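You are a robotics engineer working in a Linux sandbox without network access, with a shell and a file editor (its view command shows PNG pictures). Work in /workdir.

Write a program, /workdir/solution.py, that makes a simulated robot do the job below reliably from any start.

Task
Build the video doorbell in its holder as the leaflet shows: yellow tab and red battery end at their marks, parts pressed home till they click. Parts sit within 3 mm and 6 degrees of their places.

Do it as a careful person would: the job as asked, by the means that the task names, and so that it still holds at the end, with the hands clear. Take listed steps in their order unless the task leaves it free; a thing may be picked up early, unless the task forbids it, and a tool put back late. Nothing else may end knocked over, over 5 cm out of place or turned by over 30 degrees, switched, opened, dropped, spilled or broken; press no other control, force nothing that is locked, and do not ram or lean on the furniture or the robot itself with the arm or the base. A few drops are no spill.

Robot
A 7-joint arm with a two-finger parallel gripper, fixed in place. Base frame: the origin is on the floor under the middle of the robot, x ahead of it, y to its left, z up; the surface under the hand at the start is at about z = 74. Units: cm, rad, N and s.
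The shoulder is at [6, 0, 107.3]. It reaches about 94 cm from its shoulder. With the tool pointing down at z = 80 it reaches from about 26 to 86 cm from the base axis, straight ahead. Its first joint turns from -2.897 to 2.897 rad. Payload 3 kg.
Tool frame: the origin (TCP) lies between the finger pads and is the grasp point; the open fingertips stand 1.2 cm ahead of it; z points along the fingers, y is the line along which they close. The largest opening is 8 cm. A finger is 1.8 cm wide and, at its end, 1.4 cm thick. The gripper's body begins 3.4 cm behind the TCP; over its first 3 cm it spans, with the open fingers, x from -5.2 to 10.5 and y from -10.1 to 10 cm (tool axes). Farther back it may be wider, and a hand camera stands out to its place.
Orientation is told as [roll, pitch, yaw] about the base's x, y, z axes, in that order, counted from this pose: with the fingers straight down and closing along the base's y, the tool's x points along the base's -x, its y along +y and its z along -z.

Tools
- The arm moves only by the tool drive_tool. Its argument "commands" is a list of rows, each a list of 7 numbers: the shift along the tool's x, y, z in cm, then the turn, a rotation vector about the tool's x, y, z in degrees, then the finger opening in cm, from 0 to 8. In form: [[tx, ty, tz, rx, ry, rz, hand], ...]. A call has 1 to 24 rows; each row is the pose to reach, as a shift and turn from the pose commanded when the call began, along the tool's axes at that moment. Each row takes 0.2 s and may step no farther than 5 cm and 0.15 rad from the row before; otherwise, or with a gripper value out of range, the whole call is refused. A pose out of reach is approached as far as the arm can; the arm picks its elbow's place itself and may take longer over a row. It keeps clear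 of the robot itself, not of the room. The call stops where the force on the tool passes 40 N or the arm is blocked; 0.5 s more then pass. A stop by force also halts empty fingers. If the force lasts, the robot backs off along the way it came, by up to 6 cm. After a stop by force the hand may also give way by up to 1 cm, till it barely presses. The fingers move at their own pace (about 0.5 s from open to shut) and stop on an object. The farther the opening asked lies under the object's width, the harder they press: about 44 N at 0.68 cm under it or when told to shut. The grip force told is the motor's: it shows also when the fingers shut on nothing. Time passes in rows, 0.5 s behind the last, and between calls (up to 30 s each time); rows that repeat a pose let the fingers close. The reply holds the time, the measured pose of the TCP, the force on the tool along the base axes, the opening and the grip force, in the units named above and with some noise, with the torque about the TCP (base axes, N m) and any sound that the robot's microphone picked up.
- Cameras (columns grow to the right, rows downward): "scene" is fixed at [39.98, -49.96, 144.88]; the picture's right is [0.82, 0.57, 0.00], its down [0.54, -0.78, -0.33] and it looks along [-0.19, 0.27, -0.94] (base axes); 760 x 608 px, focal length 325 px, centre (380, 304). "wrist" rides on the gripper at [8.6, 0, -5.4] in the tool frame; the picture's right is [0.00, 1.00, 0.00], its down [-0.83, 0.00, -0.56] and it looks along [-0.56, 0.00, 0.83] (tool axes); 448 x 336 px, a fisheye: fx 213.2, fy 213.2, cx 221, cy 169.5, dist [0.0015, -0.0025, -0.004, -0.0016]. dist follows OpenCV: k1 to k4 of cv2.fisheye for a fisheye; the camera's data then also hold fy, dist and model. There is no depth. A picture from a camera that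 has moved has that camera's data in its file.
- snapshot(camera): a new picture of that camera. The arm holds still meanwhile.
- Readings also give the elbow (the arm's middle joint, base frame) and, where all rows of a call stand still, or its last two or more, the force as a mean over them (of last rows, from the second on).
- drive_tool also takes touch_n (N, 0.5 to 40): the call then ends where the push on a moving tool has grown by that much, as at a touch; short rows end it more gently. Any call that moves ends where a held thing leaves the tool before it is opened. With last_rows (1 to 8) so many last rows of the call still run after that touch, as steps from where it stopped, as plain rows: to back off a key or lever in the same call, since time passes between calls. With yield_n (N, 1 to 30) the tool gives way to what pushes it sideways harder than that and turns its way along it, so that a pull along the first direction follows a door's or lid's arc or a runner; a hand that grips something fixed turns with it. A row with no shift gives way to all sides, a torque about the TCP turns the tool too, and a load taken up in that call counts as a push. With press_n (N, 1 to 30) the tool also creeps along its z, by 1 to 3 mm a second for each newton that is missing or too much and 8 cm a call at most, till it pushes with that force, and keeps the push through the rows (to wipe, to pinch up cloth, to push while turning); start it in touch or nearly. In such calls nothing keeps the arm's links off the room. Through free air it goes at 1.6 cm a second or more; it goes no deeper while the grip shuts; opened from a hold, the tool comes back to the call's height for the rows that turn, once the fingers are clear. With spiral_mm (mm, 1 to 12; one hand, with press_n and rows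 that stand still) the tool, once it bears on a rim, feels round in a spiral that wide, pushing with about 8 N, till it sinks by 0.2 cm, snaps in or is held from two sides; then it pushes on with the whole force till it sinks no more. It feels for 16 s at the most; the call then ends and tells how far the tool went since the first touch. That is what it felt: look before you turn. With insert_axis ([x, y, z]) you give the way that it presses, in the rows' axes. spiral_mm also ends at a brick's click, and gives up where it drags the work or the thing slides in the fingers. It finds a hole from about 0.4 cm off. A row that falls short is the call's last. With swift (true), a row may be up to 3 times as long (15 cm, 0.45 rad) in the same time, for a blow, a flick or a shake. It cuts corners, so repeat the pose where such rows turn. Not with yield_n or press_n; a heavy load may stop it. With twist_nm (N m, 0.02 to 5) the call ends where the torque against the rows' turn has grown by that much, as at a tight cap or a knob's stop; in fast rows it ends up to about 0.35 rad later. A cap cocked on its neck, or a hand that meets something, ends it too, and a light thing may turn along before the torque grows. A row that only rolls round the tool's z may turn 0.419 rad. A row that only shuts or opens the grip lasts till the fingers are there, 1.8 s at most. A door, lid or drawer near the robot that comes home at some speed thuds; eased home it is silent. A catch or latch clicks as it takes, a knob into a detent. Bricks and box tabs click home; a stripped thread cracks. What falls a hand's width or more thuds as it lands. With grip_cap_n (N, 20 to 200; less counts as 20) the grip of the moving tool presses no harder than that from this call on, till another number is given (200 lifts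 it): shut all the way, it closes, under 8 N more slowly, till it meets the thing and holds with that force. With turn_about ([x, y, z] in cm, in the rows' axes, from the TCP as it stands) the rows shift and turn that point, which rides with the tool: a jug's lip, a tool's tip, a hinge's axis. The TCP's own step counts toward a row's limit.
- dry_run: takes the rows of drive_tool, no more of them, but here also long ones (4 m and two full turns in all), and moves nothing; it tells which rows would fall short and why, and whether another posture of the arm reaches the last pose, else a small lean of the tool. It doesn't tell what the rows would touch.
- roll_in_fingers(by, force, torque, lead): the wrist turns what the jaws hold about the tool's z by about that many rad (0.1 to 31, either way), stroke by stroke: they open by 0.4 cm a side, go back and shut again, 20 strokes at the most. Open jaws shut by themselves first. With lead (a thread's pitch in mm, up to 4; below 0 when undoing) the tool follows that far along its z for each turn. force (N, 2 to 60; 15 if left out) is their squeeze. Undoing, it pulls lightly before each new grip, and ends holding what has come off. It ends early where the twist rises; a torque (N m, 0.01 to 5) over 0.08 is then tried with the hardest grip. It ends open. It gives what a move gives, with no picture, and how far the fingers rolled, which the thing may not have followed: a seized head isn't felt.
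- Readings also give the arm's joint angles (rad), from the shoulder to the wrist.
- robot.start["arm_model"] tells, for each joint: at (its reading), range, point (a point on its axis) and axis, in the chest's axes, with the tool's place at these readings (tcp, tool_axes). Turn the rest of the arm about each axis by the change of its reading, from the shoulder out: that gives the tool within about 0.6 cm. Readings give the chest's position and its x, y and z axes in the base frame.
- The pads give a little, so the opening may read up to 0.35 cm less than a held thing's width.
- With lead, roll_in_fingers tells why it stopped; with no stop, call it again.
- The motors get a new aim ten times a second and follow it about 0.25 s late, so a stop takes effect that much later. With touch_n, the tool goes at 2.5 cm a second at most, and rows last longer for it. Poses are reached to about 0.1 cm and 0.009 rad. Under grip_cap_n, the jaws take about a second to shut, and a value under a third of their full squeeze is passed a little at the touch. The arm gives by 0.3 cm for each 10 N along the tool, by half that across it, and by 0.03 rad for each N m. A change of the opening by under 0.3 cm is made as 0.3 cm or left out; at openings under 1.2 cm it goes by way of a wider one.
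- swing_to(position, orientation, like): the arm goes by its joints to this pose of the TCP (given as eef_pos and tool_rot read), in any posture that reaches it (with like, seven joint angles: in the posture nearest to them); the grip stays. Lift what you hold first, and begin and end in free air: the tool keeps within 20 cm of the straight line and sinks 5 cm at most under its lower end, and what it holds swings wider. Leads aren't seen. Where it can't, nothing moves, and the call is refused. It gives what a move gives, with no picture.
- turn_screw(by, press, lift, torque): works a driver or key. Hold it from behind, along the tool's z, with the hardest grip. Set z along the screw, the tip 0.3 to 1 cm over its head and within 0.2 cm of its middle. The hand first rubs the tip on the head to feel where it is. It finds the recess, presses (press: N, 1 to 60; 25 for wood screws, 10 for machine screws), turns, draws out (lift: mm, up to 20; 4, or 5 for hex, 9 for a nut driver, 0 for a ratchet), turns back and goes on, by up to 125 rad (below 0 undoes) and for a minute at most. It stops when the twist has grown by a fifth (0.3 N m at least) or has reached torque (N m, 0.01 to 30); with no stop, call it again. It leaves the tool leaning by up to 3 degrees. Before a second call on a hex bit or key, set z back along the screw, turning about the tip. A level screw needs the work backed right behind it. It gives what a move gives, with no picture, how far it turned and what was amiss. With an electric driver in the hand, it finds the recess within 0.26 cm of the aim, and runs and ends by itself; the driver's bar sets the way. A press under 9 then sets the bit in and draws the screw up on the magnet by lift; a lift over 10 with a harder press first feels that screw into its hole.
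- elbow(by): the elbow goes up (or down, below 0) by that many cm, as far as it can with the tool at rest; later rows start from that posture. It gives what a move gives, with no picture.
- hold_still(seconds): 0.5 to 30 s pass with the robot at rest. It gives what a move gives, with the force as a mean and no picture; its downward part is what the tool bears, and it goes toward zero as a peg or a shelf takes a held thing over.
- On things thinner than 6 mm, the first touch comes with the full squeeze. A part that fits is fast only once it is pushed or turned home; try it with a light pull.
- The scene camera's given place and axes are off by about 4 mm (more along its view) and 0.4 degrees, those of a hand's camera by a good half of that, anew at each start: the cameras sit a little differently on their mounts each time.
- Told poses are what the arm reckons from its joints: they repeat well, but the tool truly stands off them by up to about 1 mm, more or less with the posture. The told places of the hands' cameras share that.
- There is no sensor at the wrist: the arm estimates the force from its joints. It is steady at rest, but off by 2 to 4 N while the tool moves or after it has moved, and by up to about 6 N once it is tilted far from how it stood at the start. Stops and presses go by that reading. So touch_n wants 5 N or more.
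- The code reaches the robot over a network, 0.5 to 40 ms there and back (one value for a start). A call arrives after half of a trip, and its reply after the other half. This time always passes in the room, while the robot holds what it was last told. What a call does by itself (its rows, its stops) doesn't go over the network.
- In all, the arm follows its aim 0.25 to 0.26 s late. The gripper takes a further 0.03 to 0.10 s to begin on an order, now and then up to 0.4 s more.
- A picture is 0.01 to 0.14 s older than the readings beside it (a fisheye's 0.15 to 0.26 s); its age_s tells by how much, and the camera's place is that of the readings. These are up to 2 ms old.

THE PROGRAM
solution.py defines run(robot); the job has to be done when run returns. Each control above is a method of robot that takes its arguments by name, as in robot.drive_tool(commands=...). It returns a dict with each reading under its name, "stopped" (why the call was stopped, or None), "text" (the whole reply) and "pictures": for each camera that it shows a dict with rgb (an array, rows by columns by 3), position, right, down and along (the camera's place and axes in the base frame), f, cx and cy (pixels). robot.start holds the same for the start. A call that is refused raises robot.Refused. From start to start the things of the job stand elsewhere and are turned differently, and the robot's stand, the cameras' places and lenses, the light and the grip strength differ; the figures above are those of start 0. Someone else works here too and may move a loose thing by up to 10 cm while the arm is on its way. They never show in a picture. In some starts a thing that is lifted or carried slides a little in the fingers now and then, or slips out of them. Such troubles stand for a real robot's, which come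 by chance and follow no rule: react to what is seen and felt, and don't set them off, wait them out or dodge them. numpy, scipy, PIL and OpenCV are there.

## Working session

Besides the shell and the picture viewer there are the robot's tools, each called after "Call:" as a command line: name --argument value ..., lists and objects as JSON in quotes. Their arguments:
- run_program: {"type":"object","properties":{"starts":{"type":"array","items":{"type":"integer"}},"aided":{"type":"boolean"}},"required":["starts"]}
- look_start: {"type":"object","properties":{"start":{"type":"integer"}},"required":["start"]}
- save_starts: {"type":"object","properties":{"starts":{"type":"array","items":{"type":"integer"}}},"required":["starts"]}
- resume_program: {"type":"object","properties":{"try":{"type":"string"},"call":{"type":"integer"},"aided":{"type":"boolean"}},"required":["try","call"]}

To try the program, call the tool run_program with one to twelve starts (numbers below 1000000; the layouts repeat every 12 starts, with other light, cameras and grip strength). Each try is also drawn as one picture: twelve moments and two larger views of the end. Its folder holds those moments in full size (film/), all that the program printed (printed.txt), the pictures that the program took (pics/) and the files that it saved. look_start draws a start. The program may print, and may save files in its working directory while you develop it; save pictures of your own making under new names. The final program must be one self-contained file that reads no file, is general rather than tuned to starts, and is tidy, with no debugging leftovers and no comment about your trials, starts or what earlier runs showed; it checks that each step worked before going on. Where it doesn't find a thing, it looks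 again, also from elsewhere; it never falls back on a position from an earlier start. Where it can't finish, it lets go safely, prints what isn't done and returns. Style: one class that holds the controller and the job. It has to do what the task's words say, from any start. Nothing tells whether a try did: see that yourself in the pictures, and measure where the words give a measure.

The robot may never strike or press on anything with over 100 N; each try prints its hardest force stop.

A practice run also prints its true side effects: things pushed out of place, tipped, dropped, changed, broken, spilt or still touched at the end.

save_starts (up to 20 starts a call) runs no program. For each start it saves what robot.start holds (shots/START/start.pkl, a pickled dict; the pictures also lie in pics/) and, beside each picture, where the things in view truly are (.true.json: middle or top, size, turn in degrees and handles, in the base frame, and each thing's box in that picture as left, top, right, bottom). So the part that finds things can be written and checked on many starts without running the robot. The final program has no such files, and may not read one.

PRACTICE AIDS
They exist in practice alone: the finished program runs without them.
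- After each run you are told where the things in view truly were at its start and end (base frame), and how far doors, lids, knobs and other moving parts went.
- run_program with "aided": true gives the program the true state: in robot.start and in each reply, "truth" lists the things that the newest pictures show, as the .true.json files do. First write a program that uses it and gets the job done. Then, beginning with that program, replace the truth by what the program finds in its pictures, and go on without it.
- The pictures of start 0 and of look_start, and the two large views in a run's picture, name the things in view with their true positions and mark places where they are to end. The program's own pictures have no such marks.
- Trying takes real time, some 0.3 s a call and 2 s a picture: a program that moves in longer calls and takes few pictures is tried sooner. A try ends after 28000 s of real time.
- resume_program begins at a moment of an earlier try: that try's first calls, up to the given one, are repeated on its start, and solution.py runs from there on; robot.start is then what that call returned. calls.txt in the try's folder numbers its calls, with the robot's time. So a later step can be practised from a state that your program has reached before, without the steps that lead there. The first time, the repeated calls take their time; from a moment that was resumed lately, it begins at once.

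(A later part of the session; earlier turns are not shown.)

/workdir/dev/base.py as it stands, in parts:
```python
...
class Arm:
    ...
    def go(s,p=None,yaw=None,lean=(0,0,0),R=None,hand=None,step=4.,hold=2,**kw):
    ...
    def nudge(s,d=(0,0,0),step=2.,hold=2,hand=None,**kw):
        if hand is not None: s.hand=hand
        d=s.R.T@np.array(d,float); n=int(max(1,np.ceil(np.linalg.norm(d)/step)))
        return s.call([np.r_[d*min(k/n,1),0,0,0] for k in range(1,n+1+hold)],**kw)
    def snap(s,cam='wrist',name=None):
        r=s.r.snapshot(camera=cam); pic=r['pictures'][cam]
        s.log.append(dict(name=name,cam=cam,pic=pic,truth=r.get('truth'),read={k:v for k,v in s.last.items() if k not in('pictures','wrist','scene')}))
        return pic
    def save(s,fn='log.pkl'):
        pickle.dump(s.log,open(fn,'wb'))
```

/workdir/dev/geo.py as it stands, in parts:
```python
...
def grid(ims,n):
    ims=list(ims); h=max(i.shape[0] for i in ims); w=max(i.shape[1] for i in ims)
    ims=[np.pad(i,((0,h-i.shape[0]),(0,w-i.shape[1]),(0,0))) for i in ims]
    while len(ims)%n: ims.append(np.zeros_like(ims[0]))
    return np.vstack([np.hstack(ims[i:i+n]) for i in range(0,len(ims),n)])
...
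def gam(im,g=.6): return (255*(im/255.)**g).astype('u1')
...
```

View /workdir/v/a.png

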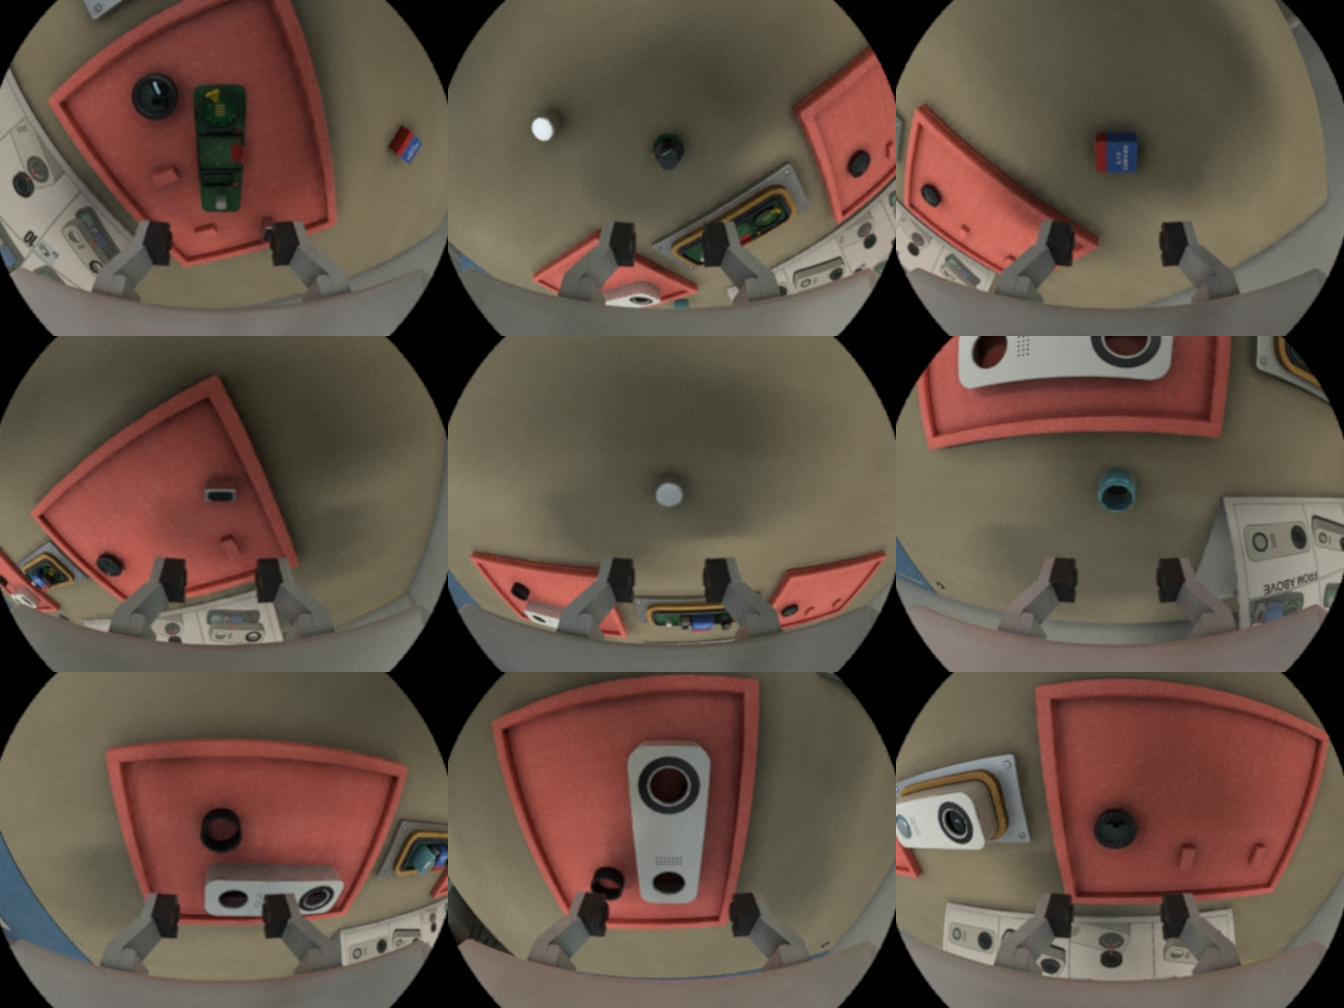

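View /workdir/v/b.png

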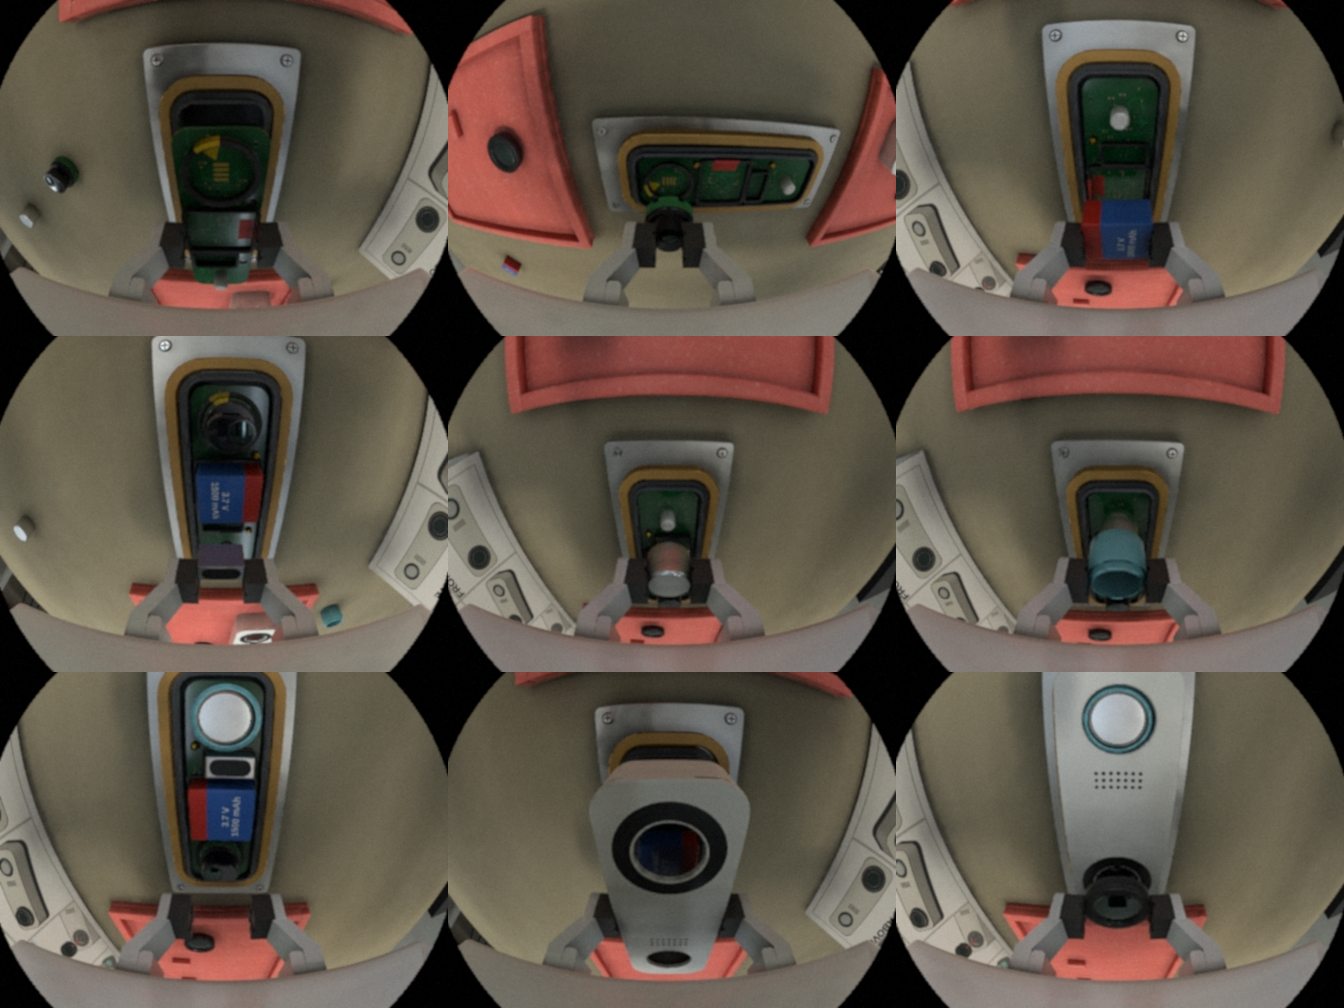

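```bash
cd /workdir; head -5 runs/011_start1/calls.txt; wc -l runs/011_start1/calls.txt runs/010_start1/calls.txt; sed -n 36,60p runs/010_start1/calls.txt | cut -c1-140; cat runs/010_start1/printed.txt | cut -c1-150 | sed -n 18,48p
```

```text
1 3.5 s drive_tool
2 3.5 s snapshot
3 4.8 s drive_tool
4 7.2 s drive_tool
5 8.9 s drive_tool
  84 runs/011_start1/calls.txt
 105 runs/010_start1/calls.txt
 189 total
36 52.6 s drive_tool
37 54.1 s drive_tool
38 59.0 s drive_tool
39 60.4 s drive_tool
40 60.4 s snapshot
41 62.9 s drive_tool
42 62.9 s snapshot
43 64.2 s drive_tool
44 65.9 s drive_tool
45 67.4 s drive_tool
46 69.6 s drive_tool
47 71.6 s drive_tool
48 73.3 s drive_tool
49 75.1 s drive_tool
50 76.8 s drive_tool
51 78.9 s drive_tool
52 80.0 s drive_tool
53 80.0 s snapshot
54 83.3 s drive_tool
55 84.4 s drive_tool
56 84.4 s snapshot
57 85.5 s drive_tool
58 86.5 s drive_tool
59 87.4 s drive_tool
60 90.4 s drive_tool
 press -4.21 0.18 4.14 F25 o1.31 g34.5  | -4.2 0.2 z1.7 y-90 t1 [2.5, 2.5, 2.0]
3.1000000000000014 {'mean force': [-7.71, 0.71, 23.42], 'heard': 'snap'}
 open -4.26 0.05 4.19 F-0 o2.51 g0.0  | -4.3 0.0 z1.7 y-90 t0 [2.5, 2.5, 2.0]
 up -4.23 0.04 10.06 F-0 o2.51 g0.2  | -4.3 0.0 z1.7 y-90 t0 [2.5, 2.5, 2.0]
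lens seal
  fine [ 1  1 -5] [-0.    -0.002 -0.   ] -0.002
 grip 28.60 -3.10 2.95 F0 o3.26 g0.1  | 28.6 -3.1 z0.8 y38 t0 [3.2, 3.2, 1.7]
 grip 28.61 -3.10 2.96 F1 o2.9 g1.7  | 28.6 -3.1 z0.8 y39 t0 [3.2, 3.2, 1.7]
 grip 28.60 -3.10 2.99 F1 o2.66 g1.5  | 28.6 -3.1 z0.8 y42 t0 [3.2, 3.2, 1.7]
 grip 28.59 -3.10 2.92 F1 o2.18 g2.5  | 28.6 -3.1 z0.8 y44 t0 [3.2, 3.2, 1.7]
 grip 28.59 -3.10 2.93 F1 o1.98 g4.1  | 28.6 -3.1 z0.8 y45 t0 [3.2, 3.2, 1.7]
 grip 28.59 -3.10 2.93 F1 o1.55 g3.9  | 28.6 -3.1 z0.8 y45 t0 [3.2, 3.2, 1.7]
 open 28.59 -3.10 2.93 F1 o3.55 g0.0  | 28.6 -3.1 z0.8 y45 t0 [3.2, 3.2, 1.7]
 grip 28.59 -3.10 2.94 F1 o2.77 g4.0  | 28.6 -3.1 z0.8 y45 t0 [3.2, 3.2, 1.7]
 held 28.52 -3.14 9.48 F-0 o2.7 g1.8 STOP | 28.5 -3.1 z6.8 y45 t1 [3.2, 3.2, 1.7]
 over -4.23 -0.01 7.04 F0 o2.66 g0.0  | 28.5 -3.1 z0.8 y45 t0 [3.2, 3.2, 1.7]
  fine [-2 13  0] [  0 -11  -1] [ 1 -1  0] [0.005 0.    0.   ] 0.0
 touch -4.13 0.00 4.01 F0 o2.66 g0.0 STOP | 28.5 -3.1 z0.8 y45 t0 [3.2, 3.2, 1.7]
 open -4.13 0.01 4.01 F0 o3.86 g0.1  | 28.5 -3.1 z0.8 y45 t0 [3.2, 3.2, 1.7]
 up -4.16 0.00 10.02 F0 o3.86 g0.1  | 28.5 -3.1 z0.8 y45 t0 [3.2, 3.2, 1.7]
speaker
  fine [ 3  1 -9] [ 3  0 -8] [ 0.002 -0.001  0.   ] -0.003
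 grip -33.14 -0.87 2.96 F6 o2.18 g34.8  | -33.2 -1.0 z0.8 y-26 t2 [1.1, 2.3, 1.6]
 held -33.17 -0.91 10.71 F-1 o2.18 g35.0  | -33.2 -1.1 z8.5 y-26 t2 [1.1, 2.3, 1.6]
 over 2.09 -0.23 6.55 F1 o2.18 g34.6  | 1.9 -0.2 z4.3 y-90 t2 [1.1, 2.3, 1.6]
  fine [ 9  3 -2] [-7  3 -1] [ 2 -7 -2] [-0.002 -0.002 -0.   ] 0.004
 touch 2.44 -0.32 4.40 F1 o2.18 g34.8 STOP | 2.3 -0.3 z2.2 y-89 t2 [1.1, 2.3, 1.6]
 spiral 1.98 -0.32 3.85 F1 o2.18 g35.1 STOP | 1.8 -0.3 z1.7 y-89 t2 [1.1, 2.3, 1.6]
5.799999999999997 {'mean force': [-0.87, 0.64, 8.22], 'the tool went since the first touch': [-0.07, 0.45, -0.52], 'stopped in row 4': 'it sank and be
  fine [-3  0 -4] [-3  0 -5] [5 1 7] [ 0.005 -0.003  0.   ] 0.006
 touch 2.14 0.05 4.38 F1 o2.18 g35.0 STOP | 1.9 -0.0 z2.2 y-89 t2 [1.1, 2.3, 1.6]
```

```bash
cd /workdir; cat > dev/e5.py <<'E'
def run(robot):
    a=Arm(robot)
    S=np.array([60.8,-2.0,74]); sy=-np.pi/2; n='lens seal'
    ex=np.array([np.cos(sy),np.sin(sy),0]); ey=np.array([-ex[1],ex[0],0]); E=np.array([ex,ey,[0,0,1]])
    def tt(n):
        for t in a.last.get('truth',[]):
            if t['name']==n: return t
    def tr(n):
        t=tt(n)
        if t:
            d=np.array(t['centre'])-S
            return f"| {d@ex:.1f} {d@ey:.1f} z{t['foot_top_z'][0]-74:.1f} y{t['yaw']:.0f} t{t['tilt']} {t['size']}"
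    def say(tag):
        l=a.last; d=a.p-S
        print(f" {tag} {d@ex:.2f} {d@ey:.2f} {d[2]:.2f} F{l['force'][2]:.0f} o{l['opening']} g{l['grasp_force']:.1f}",'STOP' if l['stopped'] else '',tr(n))
    a.go([57.7,-30.6,83],0,hand=1.3); a.snap(name='pre')
    c=np.array(tt(n)['centre']); tip=1.05
    a.go([c[0],c[1]+1.4,79],0,hand=1.3); a.go([c[0],c[1]+1.4,74.8+tip+1.2],0,step=.4,touch_n=5); say('down'); a.snap(name='down')
    a.nudge(hand=0,hold=7,grip_cap_n=20); say('wall'); a.snap(name='grip'); a.nudge([0,0,6]); say('lift'); a.snap(name='wall')
    off=np.mean([np.array(tt(n)['centre'])-a.nudge([.03,.03,0])['eef_pos'] for k in range(3)],0); print(off)
    q=S-4.25*ex-off; q[2]=74+3.9+tip+1.2
    a.go(q+[0,0,4],0); a.go(q,0); say('over'); a.snap(name='over')
    for k in range(7):
        a.nudge([0,0,-.2],touch_n=5,hold=1); say('low')
        if a.last['stopped']: break
    a.snap(name='in')
    a.nudge(hand=1.3,hold=5); say('open'); a.snap(name='open'); a.nudge([0,0,4]); say('up')
    a.go(S+[0,4.2,8],0,hand=8); a.snap(name='after'); say('after')
    a.save()
E
cat dev/base.py dev/e5.py > solution.py
```

```text
(no output)
```

Call:
resume_program --try "runs/010_start1" --call 42 --aided true

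```text
start 1: the program ran to its end; ended at 90 s after 28 calls; force stops 0; side effects: none; picture: runs/012_start1/film.png
truly, at the start (base frame, cm): doorbell board middle [61.0, 21.8, 75.5], turned 67.0 degrees; speaker middle [59.7, 31.2, 75.6], turned -26.0 degrees; light ring middle [75.7, -21.5, 75.2], turned -11.0 degrees; lens seal middle [57.7, -30.6, 75.6], turned 38.0 degrees; doorbell module middle [48.3, -0.7, 75.0], turned 48.0 degrees; battery middle [42.2, 27.6, 74.8], turned -134.0 degrees; bell button middle [39.5, -6.3, 74.9], turned 95.0 degrees; doorbell cover middle [64.4, -25.3, 76.0], turned -93.0 degrees; lens bezel middle [63.0, 14.9, 75.3], turned -104.0 degrees; kit tray middle [60.8, -26.5, 74.8], turned -90.0 degrees; doorbell shell middle [60.8, -2.0, 75.4], turned -90.0 degrees
truly, at the end (base frame, cm): doorbell board middle [60.8, -2.0, 76.2], turned -91.0 degrees; speaker middle [59.7, 31.2, 75.6], turned -26.0 degrees; light ring middle [75.7, -21.5, 75.2], turned -11.0 degrees; lens seal middle [60.9, 2.3, 76.9], turned 41.0 degrees; doorbell module middle [60.8, 2.2, 76.7], turned -90.0 degrees; battery middle [42.2, 27.6, 74.8], turned -134.0 degrees; bell button middle [39.5, -6.3, 74.9], turned 95.0 degrees; doorbell cover middle [64.4, -25.3, 76.0], turned -93.0 degrees; lens bezel middle [63.0, 14.9, 75.3], turned -104.0 degrees; doorbell shell middle [60.8, -2.0, 75.4], turned -90.0 degrees; kit tray middle [61.9, 22.3, 74.8], turned -89.0 degrees; leaflet middle [85.7, 9.5, 87.3], turned -88.0 degrees; kit tray middle [60.8, -26.5, 74.8], turned -90.0 degrees
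 down 27.21 -3.03 3.05 F1 o1.26 g0.1  | 28.6 -3.1 z0.8 y38 t0 [3.2, 3.2, 1.7]
 wall 27.21 -3.02 3.08 F1 o0.38 g19.8  | 28.5 -2.9 z0.8 y42 t0 [3.2, 3.2, 1.7]
 lift 27.21 -3.05 8.99 F1 o0.38 g19.4  | 28.5 -3.0 z6.7 y42 t0 [3.2, 3.2, 1.7]
[ 0.01666667 -1.34       -1.48666667]
 over -5.59 0.00 6.13 F1 o0.38 g19.1  | -4.3 0.0 z3.8 y41 t0 [3.2, 3.2, 1.7]
 low -5.58 0.00 5.91 F1 o0.38 g19.1  | -4.3 0.0 z3.6 y41 t0 [3.2, 3.2, 1.7]
 low -5.60 0.00 5.70 F0 o0.38 g19.4  | -4.3 0.0 z3.4 y41 t0 [3.2, 3.2, 1.7]
 low -5.60 0.00 5.51 F0 o0.38 g19.5  | -4.3 0.0 z3.2 y41 t0 [3.2, 3.2, 1.7]
 low -5.59 -0.01 5.31 F-0 o0.38 g18.5  | -4.3 0.0 z3.0 y41 t0 [3.2, 3.2, 1.7]
 low -5.59 0.01 5.12 F1 o0.38 g19.0  | -4.3 0.0 z2.8 y41 t0 [3.2, 3.2, 1.7]
 low -5.58 0.01 4.97 F1 o0.38 g19.1  | -4.3 0.0 z2.7 y41 t0 [3.2, 3.2, 1.7]
 low -5.59 0.03 4.96 F5 o0.38 g19.1  | -4.3 0.1 z2.7 y41 t0 [3.2, 3.2, 1.7]
 open -5.59 0.02 4.97 F1 o1.28 g0.1  | -4.3 0.1 z2.1 y41 t0 [3.2, 3.2, 1.7]
 up -5.59 -0.01 8.69 F0 o1.26 g0.0  | -4.3 0.1 z2.1 y41 t0 [3.2, 3.2, 1.7]
 after -4.17 -0.02 8.04 F2 o8.0 g0.0  | -4.3 0.1 z2.1 y41 t0 [3.2, 3.2, 1.7]
```

```bash
cd /workdir/dev; cat > t1.py <<'E'
from geo import *
L=pickle.load(open('../runs/012_start1/log.pkl','rb'))
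print([l['name'] for l in L])
ims=[cv2.resize(gam(l['pic']['rgb'][110:320,116:326]),None,fx=1.7,fy=1.7,interpolation=cv2.INTER_CUBIC) for l in L]
save('../v/a.png',grid(ims,4))
E
python t1.py
```

```text
['pre', 'down', 'grip', 'wall', 'over', 'in', 'open', 'after']
```

View /workdir/v/a.png

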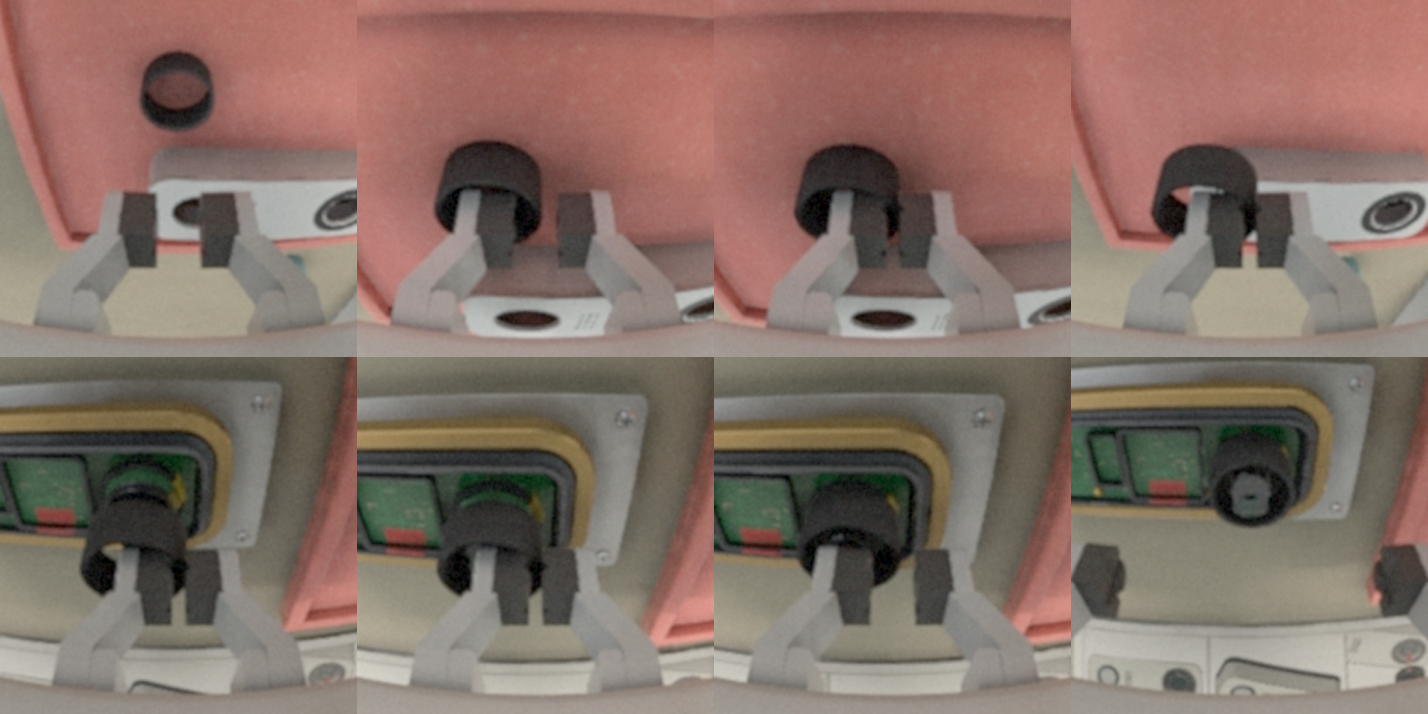

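```bash
cd /workdir; cat > dev/c1.py <<'E'
import numpy as np, pickle, time
from scipy.spatial.transform import Rotation
DOWN=np.diag([-1.,1,-1]); SH=np.array([6.,0])
def wrap(a): return (a+np.pi)%(2*np.pi)-np.pi
def turn(v): return Rotation.from_rotvec(v).as_matrix()
def az(p): return np.arctan2(p[1],p[0]-6)
def join(yaw,lean=(0,0,0)): return turn(lean)@turn([0,0,yaw])@DOWN
def split(p,R):
    z=R[:,2]; ax=np.cross([0,0,-1.],z); s=np.linalg.norm(ax)
    lean=ax/max(s,1e-9)*np.arctan2(s,-z[2]); M=turn(-lean)@R@DOWN
    mid=az(p)+.785
    return mid+wrap(np.arctan2(M[1,0],M[0,0])-mid),lean
class Arm:
    def __init__(s,robot):
        s.r=robot; s.last=robot.start; s.hand=8; s.log=[]; s.p,s.R=s.meas(); s.errs=[]
    def meas(s): return np.array(s.last['eef_pos'],float),Rotation.from_euler('xyz',s.last['tool_rot']).as_matrix()@DOWN
    def go(s,p,R,step=4.6,hold=2,**kw):
        p=np.array(p,float); p0,Ra=s.p,s.R
        y0,l0=split(p0,Ra); y1,l1=split(p,R)
        n=int(max(1,np.ceil(np.linalg.norm(p-p0)/step),np.ceil((abs(y1-y0)+np.linalg.norm(l1-l0))/.145)))
        way=[(p0+(p-p0)*t,join(y0+(y1-y0)*t,l0+(l1-l0)*t)) for t in np.arange(1,n+1)/n]; way+=way[-1:]*hold
        for i in range(0,len(way),24):
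            s.last=s.r.drive_tool(commands=[[*map(float,s.R.T@(q-s.p)),*map(float,Rotation.from_matrix(s.R.T@Q).as_rotvec(degrees=True)),s.hand] for q,Q in way[i:i+24]],**kw)
            if s.last['stopped'] or any(k.startswith('out of') for k in s.last):
                print('STOP',s.last['stopped'],np.round(p)); s.p,s.R=s.meas(); return
            s.p,s.R=way[i:i+24][-1]
        q,Q=s.meas(); s.errs.append(np.r_[q-s.p,Rotation.from_matrix(Q@s.R.T).as_rotvec()])
    def snap(s,name,cam='wrist'):
        r=s.r.snapshot(camera=cam)
        s.log.append(dict(name=name,pic=r['pictures'][cam],truth=r.get('truth'),read={k:v for k,v in s.last.items() if k not in('pictures','wrist','scene','truth')}))
def polar(r,a,z): return np.array([6+r*np.cos(a),r*np.sin(a),z])
def lean(p):
    a=az(p); return np.interp(np.hypot(p[0]-6,p[1]),[77,82,84.5,86],np.radians([0,15,25,35]))*np.array([np.sin(a),-np.cos(a),0])
def run(robot):
    t0=time.time(); a=Arm(robot); T={}
    def know():
        for t in a.log[-1]['truth'] or []: T[t['name']]=t
    a0=az(a.p)
    for k,d in enumerate((-.6,0,.6)):
        a.go(polar(48,a0+d,104),join(a0+d)); a.snap(f'high_{k}'); know()
    a.snap('scene','scene'); know()
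    S=np.array(T['doorbell shell']['centre']); S[2]=74; ah=az(S)
    for k,(r,d) in enumerate([(44,d) for d in (.84,.42,0,-.42,-.84)]+[(66,d) for d in (-.66,-.33,0,.33,.66)]):
        a.go(polar(r,ah+d,96),join(ah+d)); a.snap(f'survey_{k}'); know()
    sy=np.radians(T['doorbell shell']['yaw']); b=ah+wrap(2*(sy+np.pi/2-ah))/2
    for k,(y,h,o) in enumerate(((-np.pi/2,8,0),(-np.pi/2,15,-3),(0,15,-2),(0,6.5,0),(np.pi/2,8,0),(np.pi/2,15,-3),(np.pi,9,0))):
        R=join(b+y); a.go(S+[0,0,h]+o*R[:,0]*-1*-1,R); a.snap(f'holder_{k}')
    a.go(S+[0,0,12],join(ah))
    names=[n for n in T if n not in('kit tray','leaflet','doorbell shell')]
    for n in sorted(names,key=lambda n:az(T[n]['centre'])):
        for k,side in enumerate((-6,6)):
            c=np.array(T[n]['centre']); y=az(c); p=np.r_[c[:2]+2*np.array([np.cos(y),np.sin(y)])+side*np.array([-np.sin(y),np.cos(y)]),84.5]
            r=np.hypot(p[0]-6,p[1])
            if r>82: p=polar(82,az(p),84.5)
            a.go(p,join(y,lean(p))); a.snap(f'{n}_{k}'); know()
    pickle.dump(a.log,open('log.pkl','wb'))
    E=np.array(a.errs); print(len(names),'t',round(time.time()-t0),time.strftime('%H:%M:%S'),'err',np.round(E.mean(0),3),np.round(E.std(0),3))
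E
cp dev/c1.py solution.py
```

```text
(no output)
```

Call:
run_program --starts '[12,15,16]' --aided true

```text
start 12: the program ran to its end; ended at 83 s after 79 calls; force stops 0; side effects: none; picture: runs/013_start12/film.png
truly, at the start (base frame, cm): doorbell board middle [67.6, -28.5, 76.4], turned 134.0 degrees; speaker middle [55.1, -41.5, 75.6], turned -153.0 degrees; light ring middle [9.6, -70.4, 76.0], turned -91.0 degrees; lens seal middle [35.7, -39.2, 74.8], turned 79.0 degrees; doorbell module middle [26.6, -37.8, 75.0], turned 155.0 degrees; battery middle [27.2, -30.5, 74.8], turned 112.0 degrees; bell button middle [33.2, -57.6, 75.3], turned -71.0 degrees; doorbell cover middle [17.6, -63.1, 76.0], turned -137.0 degrees; lens bezel middle [68.3, -39.5, 74.5], turned -95.0 degrees; kit tray middle [14.2, -61.5, 74.8], turned -134.0 degrees; doorbell shell middle [38.1, -47.9, 75.4], turned -135.0 degrees
truly, at the end (base frame, cm): doorbell board middle [67.6, -28.5, 76.4], turned 134.0 degrees; speaker middle [55.1, -41.5, 75.6], turned -153.0 degrees; light ring middle [9.6, -70.4, 76.0], turned -91.0 degrees; lens seal middle [35.7, -39.2, 74.8], turned 79.0 degrees; doorbell module middle [26.6, -37.8, 75.0], turned 155.0 degrees; battery middle [27.2, -30.5, 74.8], turned 112.0 degrees; bell button middle [33.2, -57.6, 75.3], turned -71.0 degrees; doorbell cover middle [17.6, -63.1, 76.0], turned -137.0 degrees; lens bezel middle [68.3, -39.5, 74.5], turned -95.0 degrees; kit tray middle [55.4, -30.6, 74.8], turned -135.0 degrees; doorbell shell middle [38.1, -47.9, 75.4], turned -135.0 degrees
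9 t 57 18:35:22 err [ 0.006  0.044 -0.008  0.001 -0.    -0.   ] [0.033 0.03  0.033 0.002 0.002 0.002]

start 15: the program ran to its end; ended at 81 s after 78 calls; force stops 0; side effects: none; picture: runs/013_start15/film.png
truly, at the start (base frame, cm): doorbell board middle [19.9, 70.0, 76.0], turned -141.0 degrees; speaker middle [38.7, 76.5, 74.8], turned 131.0 degrees; light ring middle [68.2, 20.6, 76.0], turned -154.0 degrees; lens seal middle [43.3, 35.9, 74.8], turned 38.0 degrees; doorbell module middle [37.2, 41.5, 75.0], turned 138.0 degrees; battery middle [55.9, 60.8, 74.8], turned -66.0 degrees; bell button middle [34.0, 44.7, 74.9], turned -133.0 degrees; doorbell cover middle [68.5, 32.5, 76.0], turned -68.0 degrees; lens bezel middle [17.3, 40.0, 74.5], turned -162.0 degrees; doorbell shell middle [44.4, 48.6, 75.4], turned -45.0 degrees; kit tray middle [27.1, 66.0, 74.8], turned -45.0 degrees; kit tray middle [65.8, 29.9, 74.8], turned -65.0 degrees
truly, at the end (base frame, cm): doorbell board middle [19.9, 70.0, 76.0], turned -141.0 degrees; speaker middle [38.7, 76.5, 74.8], turned 131.0 degrees; light ring middle [68.2, 20.6, 76.0], turned -154.0 degrees; lens seal middle [43.3, 35.9, 74.8], turned 38.0 degrees; doorbell module middle [37.2, 41.5, 75.0], turned 138.0 degrees; battery middle [55.9, 60.8, 74.8], turned -66.0 degrees; bell button middle [34.0, 44.7, 74.9], turned -133.0 degrees; doorbell cover middle [68.5, 32.5, 76.0], turned -68.0 degrees; lens bezel middle [17.3, 40.0, 74.5], turned -162.0 degrees; kit tray middle [27.1, 66.0, 74.8], turned -45.0 degrees; doorbell shell middle [44.4, 48.6, 75.4], turned -45.0 degrees
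9 t 56 18:35:21 err [-0.03   0.032 -0.008 -0.001  0.001  0.001] [0.034 0.039 0.025 0.002 0.003 0.002]

start 16: the program ran to its end; ended at 78 s after 78 calls; force stops 0; side effects: none; picture: runs/013_start16/film.png
truly, at the start (base frame, cm): doorbell board middle [72.8, 50.5, 76.4], turned 174.0 degrees; speaker middle [62.2, 18.7, 74.8], turned -48.0 degrees; light ring middle [84.7, -17.1, 75.2], turned -129.0 degrees; lens seal middle [47.7, -20.3, 74.8], turned -66.0 degrees; doorbell module middle [82.8, 13.4, 75.0], turned 44.0 degrees; battery middle [65.0, 34.9, 75.6], turned -96.0 degrees; bell button middle [79.6, 18.0, 74.9], turned 9.0 degrees; doorbell cover middle [74.2, -11.8, 76.0], turned -93.0 degrees; lens bezel middle [60.3, 23.6, 74.5], turned 168.0 degrees; kit tray middle [70.5, -12.9, 74.8], turned -90.0 degrees; doorbell shell middle [70.8, 13.0, 75.4], turned -90.0 degrees
truly, at the end (base frame, cm): doorbell board middle [72.8, 50.5, 76.4], turned 174.0 degrees; speaker middle [62.2, 18.7, 74.8], turned -48.0 degrees; lens seal middle [47.7, -20.3, 74.8], turned -66.0 degrees; battery middle [65.0, 34.9, 75.6], turned -96.0 degrees; doorbell cover middle [74.2, -11.8, 76.0], turned -93.0 degrees; lens bezel middle [60.3, 23.6, 74.5], turned 168.0 degrees; kit tray middle [64.6, 40.7, 74.8], turned -89.0 degrees; doorbell shell middle [70.8, 13.0, 75.4], turned -90.0 degrees
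9 t 52 18:35:16 err [-0.028  0.038 -0.026 -0.     0.001  0.   ] [0.033 0.04  0.027 0.002 0.002 0.002]
```

Call:
run_program --starts '[13,14,17,18,19,20,21,22,23]' --aided true

```text
start 13: the program ran to its end; ended at 79 s after 78 calls; force stops 0; side effects: none; picture: runs/014_start13/film.png
truly, at the start (base frame, cm): doorbell board middle [61.0, 21.8, 75.5], turned 67.0 degrees; speaker middle [59.7, 31.2, 75.6], turned -26.0 degrees; light ring middle [75.7, -21.5, 75.2], turned -11.0 degrees; lens seal middle [57.7, -30.6, 75.6], turned 38.0 degrees; doorbell module middle [48.3, -0.7, 75.0], turned 48.0 degrees; battery middle [42.2, 27.6, 74.8], turned -134.0 degrees; bell button middle [39.5, -6.3, 74.9], turned 95.0 degrees; doorbell cover middle [64.4, -25.3, 76.0], turned -93.0 degrees; lens bezel middle [63.0, 14.9, 75.3], turned -104.0 degrees; kit tray middle [62.0, 22.3, 74.8], turned -89.0 degrees; doorbell shell middle [60.8, -2.0, 75.4], turned -90.0 degrees
truly, at the end (base frame, cm): doorbell board middle [61.0, 21.8, 75.5], turned 67.0 degrees; speaker middle [59.7, 31.2, 75.6], turned -26.0 degrees; light ring middle [75.7, -21.5, 75.2], turned -11.0 degrees; lens seal middle [57.7, -30.6, 75.6], turned 38.0 degrees; doorbell module middle [48.3, -0.7, 75.0], turned 48.0 degrees; battery middle [42.2, 27.6, 74.8], turned -134.0 degrees; bell button middle [39.5, -6.3, 74.9], turned 95.0 degrees; doorbell cover middle [64.4, -25.3, 76.0], turned -93.0 degrees; lens bezel middle [63.0, 14.9, 75.3], turned -104.0 degrees; kit tray middle [62.0, 22.3, 74.8], turned -89.0 degrees; doorbell shell middle [60.8, -2.0, 75.4], turned -90.0 degrees
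9 t 58 18:36:50 err [ 0.018  0.029 -0.014 -0.    -0.001  0.   ] [0.031 0.034 0.031 0.003 0.002 0.002]

start 14: the program ran to its end; ended at 80 s after 79 calls; force stops 1, the hardest at 40 N; side effects: none; picture: runs/014_start14/film.png
truly, at the start (base frame, cm): doorbell board middle [60.7, 27.6, 74.7], turned 6.0 degrees; speaker middle [76.4, -3.0, 74.8], turned -131.0 degrees; light ring middle [68.4, -25.0, 75.2], turned 160.0 degrees; lens seal middle [75.5, -8.2, 74.8], turned -121.0 degrees; doorbell module middle [77.7, -20.0, 75.0], turned -106.0 degrees; battery middle [51.8, 10.4, 74.8], turned -19.0 degrees; bell button middle [57.8, -41.7, 75.7], turned 152.0 degrees; doorbell cover middle [54.1, -12.7, 75.2], turned 113.0 degrees; lens bezel middle [38.6, 9.7, 74.5], turned -150.0 degrees; kit tray middle [65.8, 12.5, 74.8], turned -90.0 degrees
truly, at the end (base frame, cm): doorbell board middle [60.7, 27.6, 74.7], turned 6.0 degrees; speaker middle [76.4, -3.0, 74.8], turned -131.0 degrees; light ring middle [68.4, -25.0, 75.2], turned 160.0 degrees; lens seal middle [75.5, -8.2, 74.8], turned -121.0 degrees; doorbell module middle [77.7, -20.0, 75.0], turned -106.0 degrees; battery middle [51.8, 10.4, 74.8], turned -19.0 degrees; bell button middle [57.8, -41.7, 75.7], turned 152.0 degrees; doorbell cover middle [54.1, -12.7, 75.2], turned 113.0 degrees; lens bezel middle [38.6, 9.7, 74.5], turned -150.0 degrees; kit tray middle [65.8, 12.5, 74.8], turned -90.0 degrees
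STOP stopped in row 9: the force on the tool passed its limit at 40 N (the readings are from after the stop); the commanded pose is now the measured one [ 22.  45. 104.]
9 t 60 18:36:52 err [ 0.085 -0.028  0.238 -0.005 -0.001  0.   ] [0.037 0.033 0.116 0.003 0.002 0.002]

start 17: the program ran to its end; ended at 79 s after 79 calls; force stops 0; side effects: none; picture: runs/014_start17/film.png
truly, at the start (base frame, cm): doorbell board middle [68.5, 9.4, 76.4], turned -96.0 degrees; speaker middle [45.8, 25.9, 74.8], turned 47.0 degrees; light ring middle [36.0, -31.0, 75.2], turned 8.0 degrees; lens seal middle [42.8, -26.4, 74.8], turned 163.0 degrees; doorbell module middle [48.3, -10.1, 75.0], turned 129.0 degrees; battery middle [59.7, 30.6, 75.6], turned 6.0 degrees; bell button middle [46.7, -4.2, 74.9], turned -20.0 degrees; doorbell cover middle [65.4, -31.8, 76.0], turned -95.0 degrees; lens bezel middle [60.0, 21.6, 75.3], turned 5.0 degrees; doorbell shell middle [60.8, -7.0, 75.4], turned -90.0 degrees; kit tray middle [61.8, -32.9, 74.8], turned -92.0 degrees; leaflet middle [85.6, -1.1, 87.3], turned -86.0 degrees; kit tray middle [62.0, 21.0, 74.8], turned -94.0 degrees
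truly, at the end (base frame, cm): doorbell board middle [68.5, 9.4, 76.4], turned -96.0 degrees; speaker middle [45.8, 25.9, 74.8], turned 47.0 degrees; light ring middle [36.0, -31.0, 75.2], turned 8.0 degrees; lens seal middle [42.8, -26.4, 74.8], turned 163.0 degrees; doorbell module middle [48.3, -10.1, 75.0], turned 129.0 degrees; battery middle [59.7, 30.6, 75.6], turned 6.0 degrees; bell button middle [46.7, -4.2, 74.9], turned -20.0 degrees; doorbell cover middle [65.4, -31.8, 76.0], turned -95.0 degrees; lens bezel middle [60.0, 21.6, 75.3], turned 5.0 degrees; kit tray middle [62.0, 21.0, 74.8], turned -94.0 degrees; doorbell shell middle [60.8, -7.0, 75.4], turned -90.0 degrees
9 t 59 18:36:51 err [ 0.021  0.039  0.02   0.    -0.     0.   ] [0.038 0.031 0.028 0.003 0.002 0.002]

start 18: the program ran to its end; ended at 83 s after 78 calls; force stops 0; side effects: none; picture: runs/014_start18/film.png
truly, at the start (base frame, cm): doorbell board middle [49.6, 53.0, 75.2], turned -13.0 degrees; speaker middle [22.1, 47.5, 74.8], turned 33.0 degrees; light ring middle [64.8, 3.6, 75.2], turned 142.0 degrees; lens seal middle [61.3, 49.0, 74.8], turned -149.0 degrees; doorbell module middle [34.3, 63.2, 75.8], turned 162.0 degrees; battery middle [21.0, 70.1, 75.6], turned 67.0 degrees; bell button middle [74.4, 25.5, 75.7], turned 150.0 degrees; doorbell cover middle [63.7, 23.0, 76.0], turned 120.0 degrees; lens bezel middle [40.7, 35.7, 74.5], turned 140.0 degrees
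truly, at the end (base frame, cm): doorbell board middle [49.6, 53.0, 75.2], turned -13.0 degrees; speaker middle [22.1, 47.5, 74.8], turned 33.0 degrees; light ring middle [64.8, 3.6, 75.2], turned 142.0 degrees; lens seal middle [61.3, 49.0, 74.8], turned -149.0 degrees; doorbell module middle [34.3, 63.2, 75.8], turned 162.0 degrees; battery middle [21.0, 70.1, 75.6], turned 67.0 degrees; bell button middle [74.4, 25.5, 75.7], turned 150.0 degrees; doorbell cover middle [63.7, 23.0, 76.0], turned 120.0 degrees; lens bezel middle [40.7, 35.7, 74.5], turned 140.0 degrees; kit tray middle [27.4, 66.2, 74.8], turned -43.0 degrees; doorbell shell middle [47.9, 45.1, 75.4], turned -45.0 degrees
9 t 55 18:37:05 err [-0.029 -0.01  -0.016 -0.001  0.001  0.   ] [0.035 0.032 0.031 0.002 0.002 0.002]

start 19: the program ran to its end; ended at 80 s after 78 calls; force stops 0; side effects: none; picture: runs/014_start19/film.png
truly, at the start (base frame, cm): doorbell board middle [21.7, 48.4, 76.4], turned 81.0 degrees; speaker middle [49.7, 57.4, 74.8], turned 119.0 degrees; light ring middle [76.5, 20.6, 76.0], turned 91.0 degrees; lens seal middle [36.5, 34.5, 74.8], turned -52.0 degrees; doorbell module middle [53.6, 51.1, 75.0], turned 57.0 degrees; battery middle [11.3, 65.4, 74.8], turned 116.0 degrees; bell button middle [40.8, 39.7, 74.9], turned -153.0 degrees; doorbell cover middle [61.3, 18.6, 76.0], turned 156.0 degrees; lens bezel middle [41.2, 66.3, 74.5], turned 179.0 degrees; kit tray middle [27.5, 56.8, 74.8], turned -49.0 degrees; doorbell shell middle [47.9, 45.1, 75.4], turned -45.0 degrees
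truly, at the end (base frame, cm): doorbell board middle [21.7, 48.4, 76.4], turned 81.0 degrees; speaker middle [49.7, 57.4, 74.8], turned 119.0 degrees; light ring middle [76.5, 20.6, 76.0], turned 91.0 degrees; lens seal middle [36.5, 34.5, 74.8], turned -52.0 degrees; doorbell module middle [53.6, 51.1, 75.0], turned 57.0 degrees; battery middle [11.3, 65.4, 74.8], turned 116.0 degrees; bell button middle [40.8, 39.7, 74.9], turned -153.0 degrees; doorbell cover middle [61.3, 18.6, 76.0], turned 156.0 degrees; lens bezel middle [41.2, 66.3, 74.5], turned 179.0 degrees; kit tray middle [27.5, 56.8, 74.8], turned -49.0 degrees
9 t 59 18:36:50 err [ 0.01   0.021 -0.035 -0.002  0.     0.001] [0.03  0.039 0.028 0.003 0.002 0.002]

start 20: the program ran to its end; ended at 79 s after 78 calls; force stops 0; side effects: none; picture: runs/014_start20/film.png
truly, at the start (base frame, cm): doorbell board middle [59.4, 23.9, 76.0], turned -9.0 degrees; speaker middle [49.5, 12.6, 74.8], turned 143.0 degrees; light ring middle [47.4, -3.9, 75.2], turned 117.0 degrees; lens seal middle [58.2, -45.3, 74.8], turned -140.0 degrees; doorbell module middle [68.9, 2.4, 75.0], turned 146.0 degrees; battery middle [66.9, 16.5, 75.6], turned -102.0 degrees; bell button middle [50.0, 1.3, 74.9], turned 150.0 degrees; doorbell cover middle [58.4, -25.4, 76.0], turned 154.0 degrees; lens bezel middle [48.7, 7.1, 74.5], turned -21.0 degrees; kit tray middle [64.2, 25.8, 74.8], turned -93.0 degrees; doorbell shell middle [60.8, -2.0, 75.4], turned -90.0 degrees
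truly, at the end (base frame, cm): doorbell board middle [59.4, 23.9, 76.0], turned -9.0 degrees; speaker middle [49.5, 12.6, 74.8], turned 143.0 degrees; light ring middle [47.4, -3.9, 75.2], turned 117.0 degrees; lens seal middle [58.2, -45.3, 74.8], turned -140.0 degrees; doorbell module middle [68.9, 2.4, 75.0], turned 146.0 degrees; battery middle [66.9, 16.5, 75.6], turned -102.0 degrees; bell button middle [50.0, 1.3, 74.9], turned 150.0 degrees; doorbell cover middle [58.4, -25.4, 76.0], turned 154.0 degrees; lens bezel middle [48.7, 7.1, 74.5], turned -21.0 degrees; kit tray middle [64.2, 25.8, 74.8], turned -93.0 degrees; doorbell shell middle [60.8, -2.0, 75.4], turned -90.0 degrees
9 t 55 18:37:03 err [-0.014  0.026 -0.013 -0.     0.001  0.   ] [0.026 0.032 0.031 0.002 0.002 0.002]

start 21: the program ran to its end; ended at 81 s after 78 calls; force stops 0; side effects: none; picture: runs/014_start21/film.png
truly, at the start (base frame, cm): doorbell board middle [54.9, 21.3, 76.4], turned -142.0 degrees; speaker middle [66.9, 34.5, 75.6], turned 118.0 degrees; light ring middle [82.7, -19.3, 75.2], turned -83.0 degrees; lens seal middle [51.0, -6.7, 74.8], turned 133.0 degrees; doorbell module middle [49.8, 11.9, 75.0], turned -129.0 degrees; battery middle [63.3, 40.2, 75.6], turned -43.0 degrees; bell button middle [59.5, -7.3, 75.3], turned -70.0 degrees; doorbell cover middle [54.6, -25.2, 76.0], turned -38.0 degrees; lens bezel middle [72.0, 8.6, 74.5], turned -177.0 degrees; kit tray middle [57.2, -24.3, 74.8], turned -71.0 degrees
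truly, at the end (base frame, cm): doorbell board middle [54.9, 21.3, 76.4], turned -142.0 degrees; speaker middle [66.9, 34.5, 75.6], turned 118.0 degrees; light ring middle [82.7, -19.3, 75.2], turned -83.0 degrees; lens seal middle [51.0, -6.7, 74.8], turned 133.0 degrees; doorbell module middle [49.8, 11.9, 75.0], turned -129.0 degrees; battery middle [63.3, 40.2, 75.6], turned -43.0 degrees; bell button middle [59.5, -7.3, 75.3], turned -70.0 degrees; doorbell cover middle [54.6, -25.2, 76.0], turned -38.0 degrees; lens bezel middle [72.0, 8.6, 74.5], turned -177.0 degrees; kit tray middle [63.1, 30.9, 74.8], turned -104.0 degrees; leaflet middle [89.0, 17.0, 87.3], turned -90.0 degrees; doorbell shell middle [60.8, 3.0, 75.4], turned -90.0 degrees
9 t 55 18:37:03 err [-0.013  0.035 -0.036  0.     0.001  0.   ] [0.036 0.036 0.034 0.002 0.003 0.002]

start 22: the program ran to its end; ended at 80 s after 78 calls; force stops 0; side effects: none; picture: runs/014_start22/film.png
truly, at the start (base frame, cm): doorbell board middle [18.4, 55.1, 75.6], turned 160.0 degrees; speaker middle [39.2, 51.1, 74.8], turned 170.0 degrees; light ring middle [37.8, 41.7, 75.2], turned -76.0 degrees; lens seal middle [46.8, 31.9, 74.8], turned -21.0 degrees; doorbell module middle [51.8, 61.2, 75.0], turned 158.0 degrees; battery middle [24.7, 82.9, 74.8], turned 83.0 degrees; bell button middle [55.0, 47.0, 74.9], turned -171.0 degrees; doorbell cover middle [69.9, 32.9, 76.0], turned -48.0 degrees; lens bezel middle [31.3, 52.8, 75.3], turned -8.0 degrees; kit tray middle [68.2, 29.5, 74.8], turned -45.0 degrees
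truly, at the end (base frame, cm): doorbell board middle [18.4, 55.1, 75.6], turned 160.0 degrees; speaker middle [39.2, 51.1, 74.8], turned 170.0 degrees; light ring middle [37.8, 41.7, 75.2], turned -76.0 degrees; lens seal middle [46.8, 31.9, 74.8], turned -21.0 degrees; doorbell module middle [51.8, 61.2, 75.0], turned 158.0 degrees; battery middle [24.7, 82.9, 74.8], turned 83.0 degrees; bell button middle [55.0, 47.0, 74.9], turned -171.0 degrees; doorbell cover middle [69.9, 32.9, 76.0], turned -48.0 degrees; lens bezel middle [31.3, 52.8, 75.3], turned -8.0 degrees; kit tray middle [30.6, 62.4, 74.8], turned -45.0 degrees; doorbell shell middle [47.9, 45.1, 75.4], turned -45.0 degrees
9 t 55 18:37:03 err [-0.019 -0.     0.001 -0.    -0.001  0.   ] [0.024 0.035 0.027 0.002 0.002 0.002]

start 23: the program ran to its end; ended at 79 s after 78 calls; force stops 0; side effects: none; picture: runs/014_start23/film.png
truly, at the start (base frame, cm): doorbell board middle [46.2, 33.7, 74.7], turned 129.0 degrees; speaker middle [63.0, 47.4, 74.8], turned 158.0 degrees; light ring middle [75.7, 27.0, 75.2], turned -69.0 degrees; lens seal middle [64.6, 41.4, 74.8], turned -33.0 degrees; doorbell module middle [55.4, 52.1, 75.0], turned -166.0 degrees; battery middle [33.7, 50.3, 75.6], turned -55.0 degrees; bell button middle [56.1, 28.1, 74.9], turned -119.0 degrees; doorbell cover middle [70.4, 20.6, 76.0], turned 157.0 degrees; lens bezel middle [14.4, 49.6, 74.5], turned 59.0 degrees
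truly, at the end (base frame, cm): doorbell board middle [46.2, 33.7, 74.7], turned 129.0 degrees; speaker middle [63.0, 47.4, 74.8], turned 158.0 degrees; light ring middle [75.7, 27.0, 75.2], turned -69.0 degrees; lens seal middle [64.6, 41.4, 74.8], turned -33.0 degrees; doorbell module middle [55.4, 52.1, 75.0], turned -166.0 degrees; battery middle [33.7, 50.3, 75.6], turned -55.0 degrees; bell button middle [56.1, 28.1, 74.9], turned -119.0 degrees; doorbell cover middle [70.4, 20.6, 76.0], turned 157.0 degrees; lens bezel middle [14.4, 49.6, 74.5], turned 59.0 degrees; kit tray middle [34.2, 58.9, 74.8], turned -45.0 degrees; doorbell shell middle [51.5, 41.6, 75.4], turned -45.0 degrees
9 t 50 18:37:09 err [ 0.017 -0.038  0.023 -0.001 -0.    -0.   ] [0.03  0.028 0.034 0.002 0.002 0.002]
```

```bash
cd /workdir; du -sh runs; df -h . | tail -1
```

```text
627M	runs
/dev/vda        252G  2.0G   80G   3% /
```

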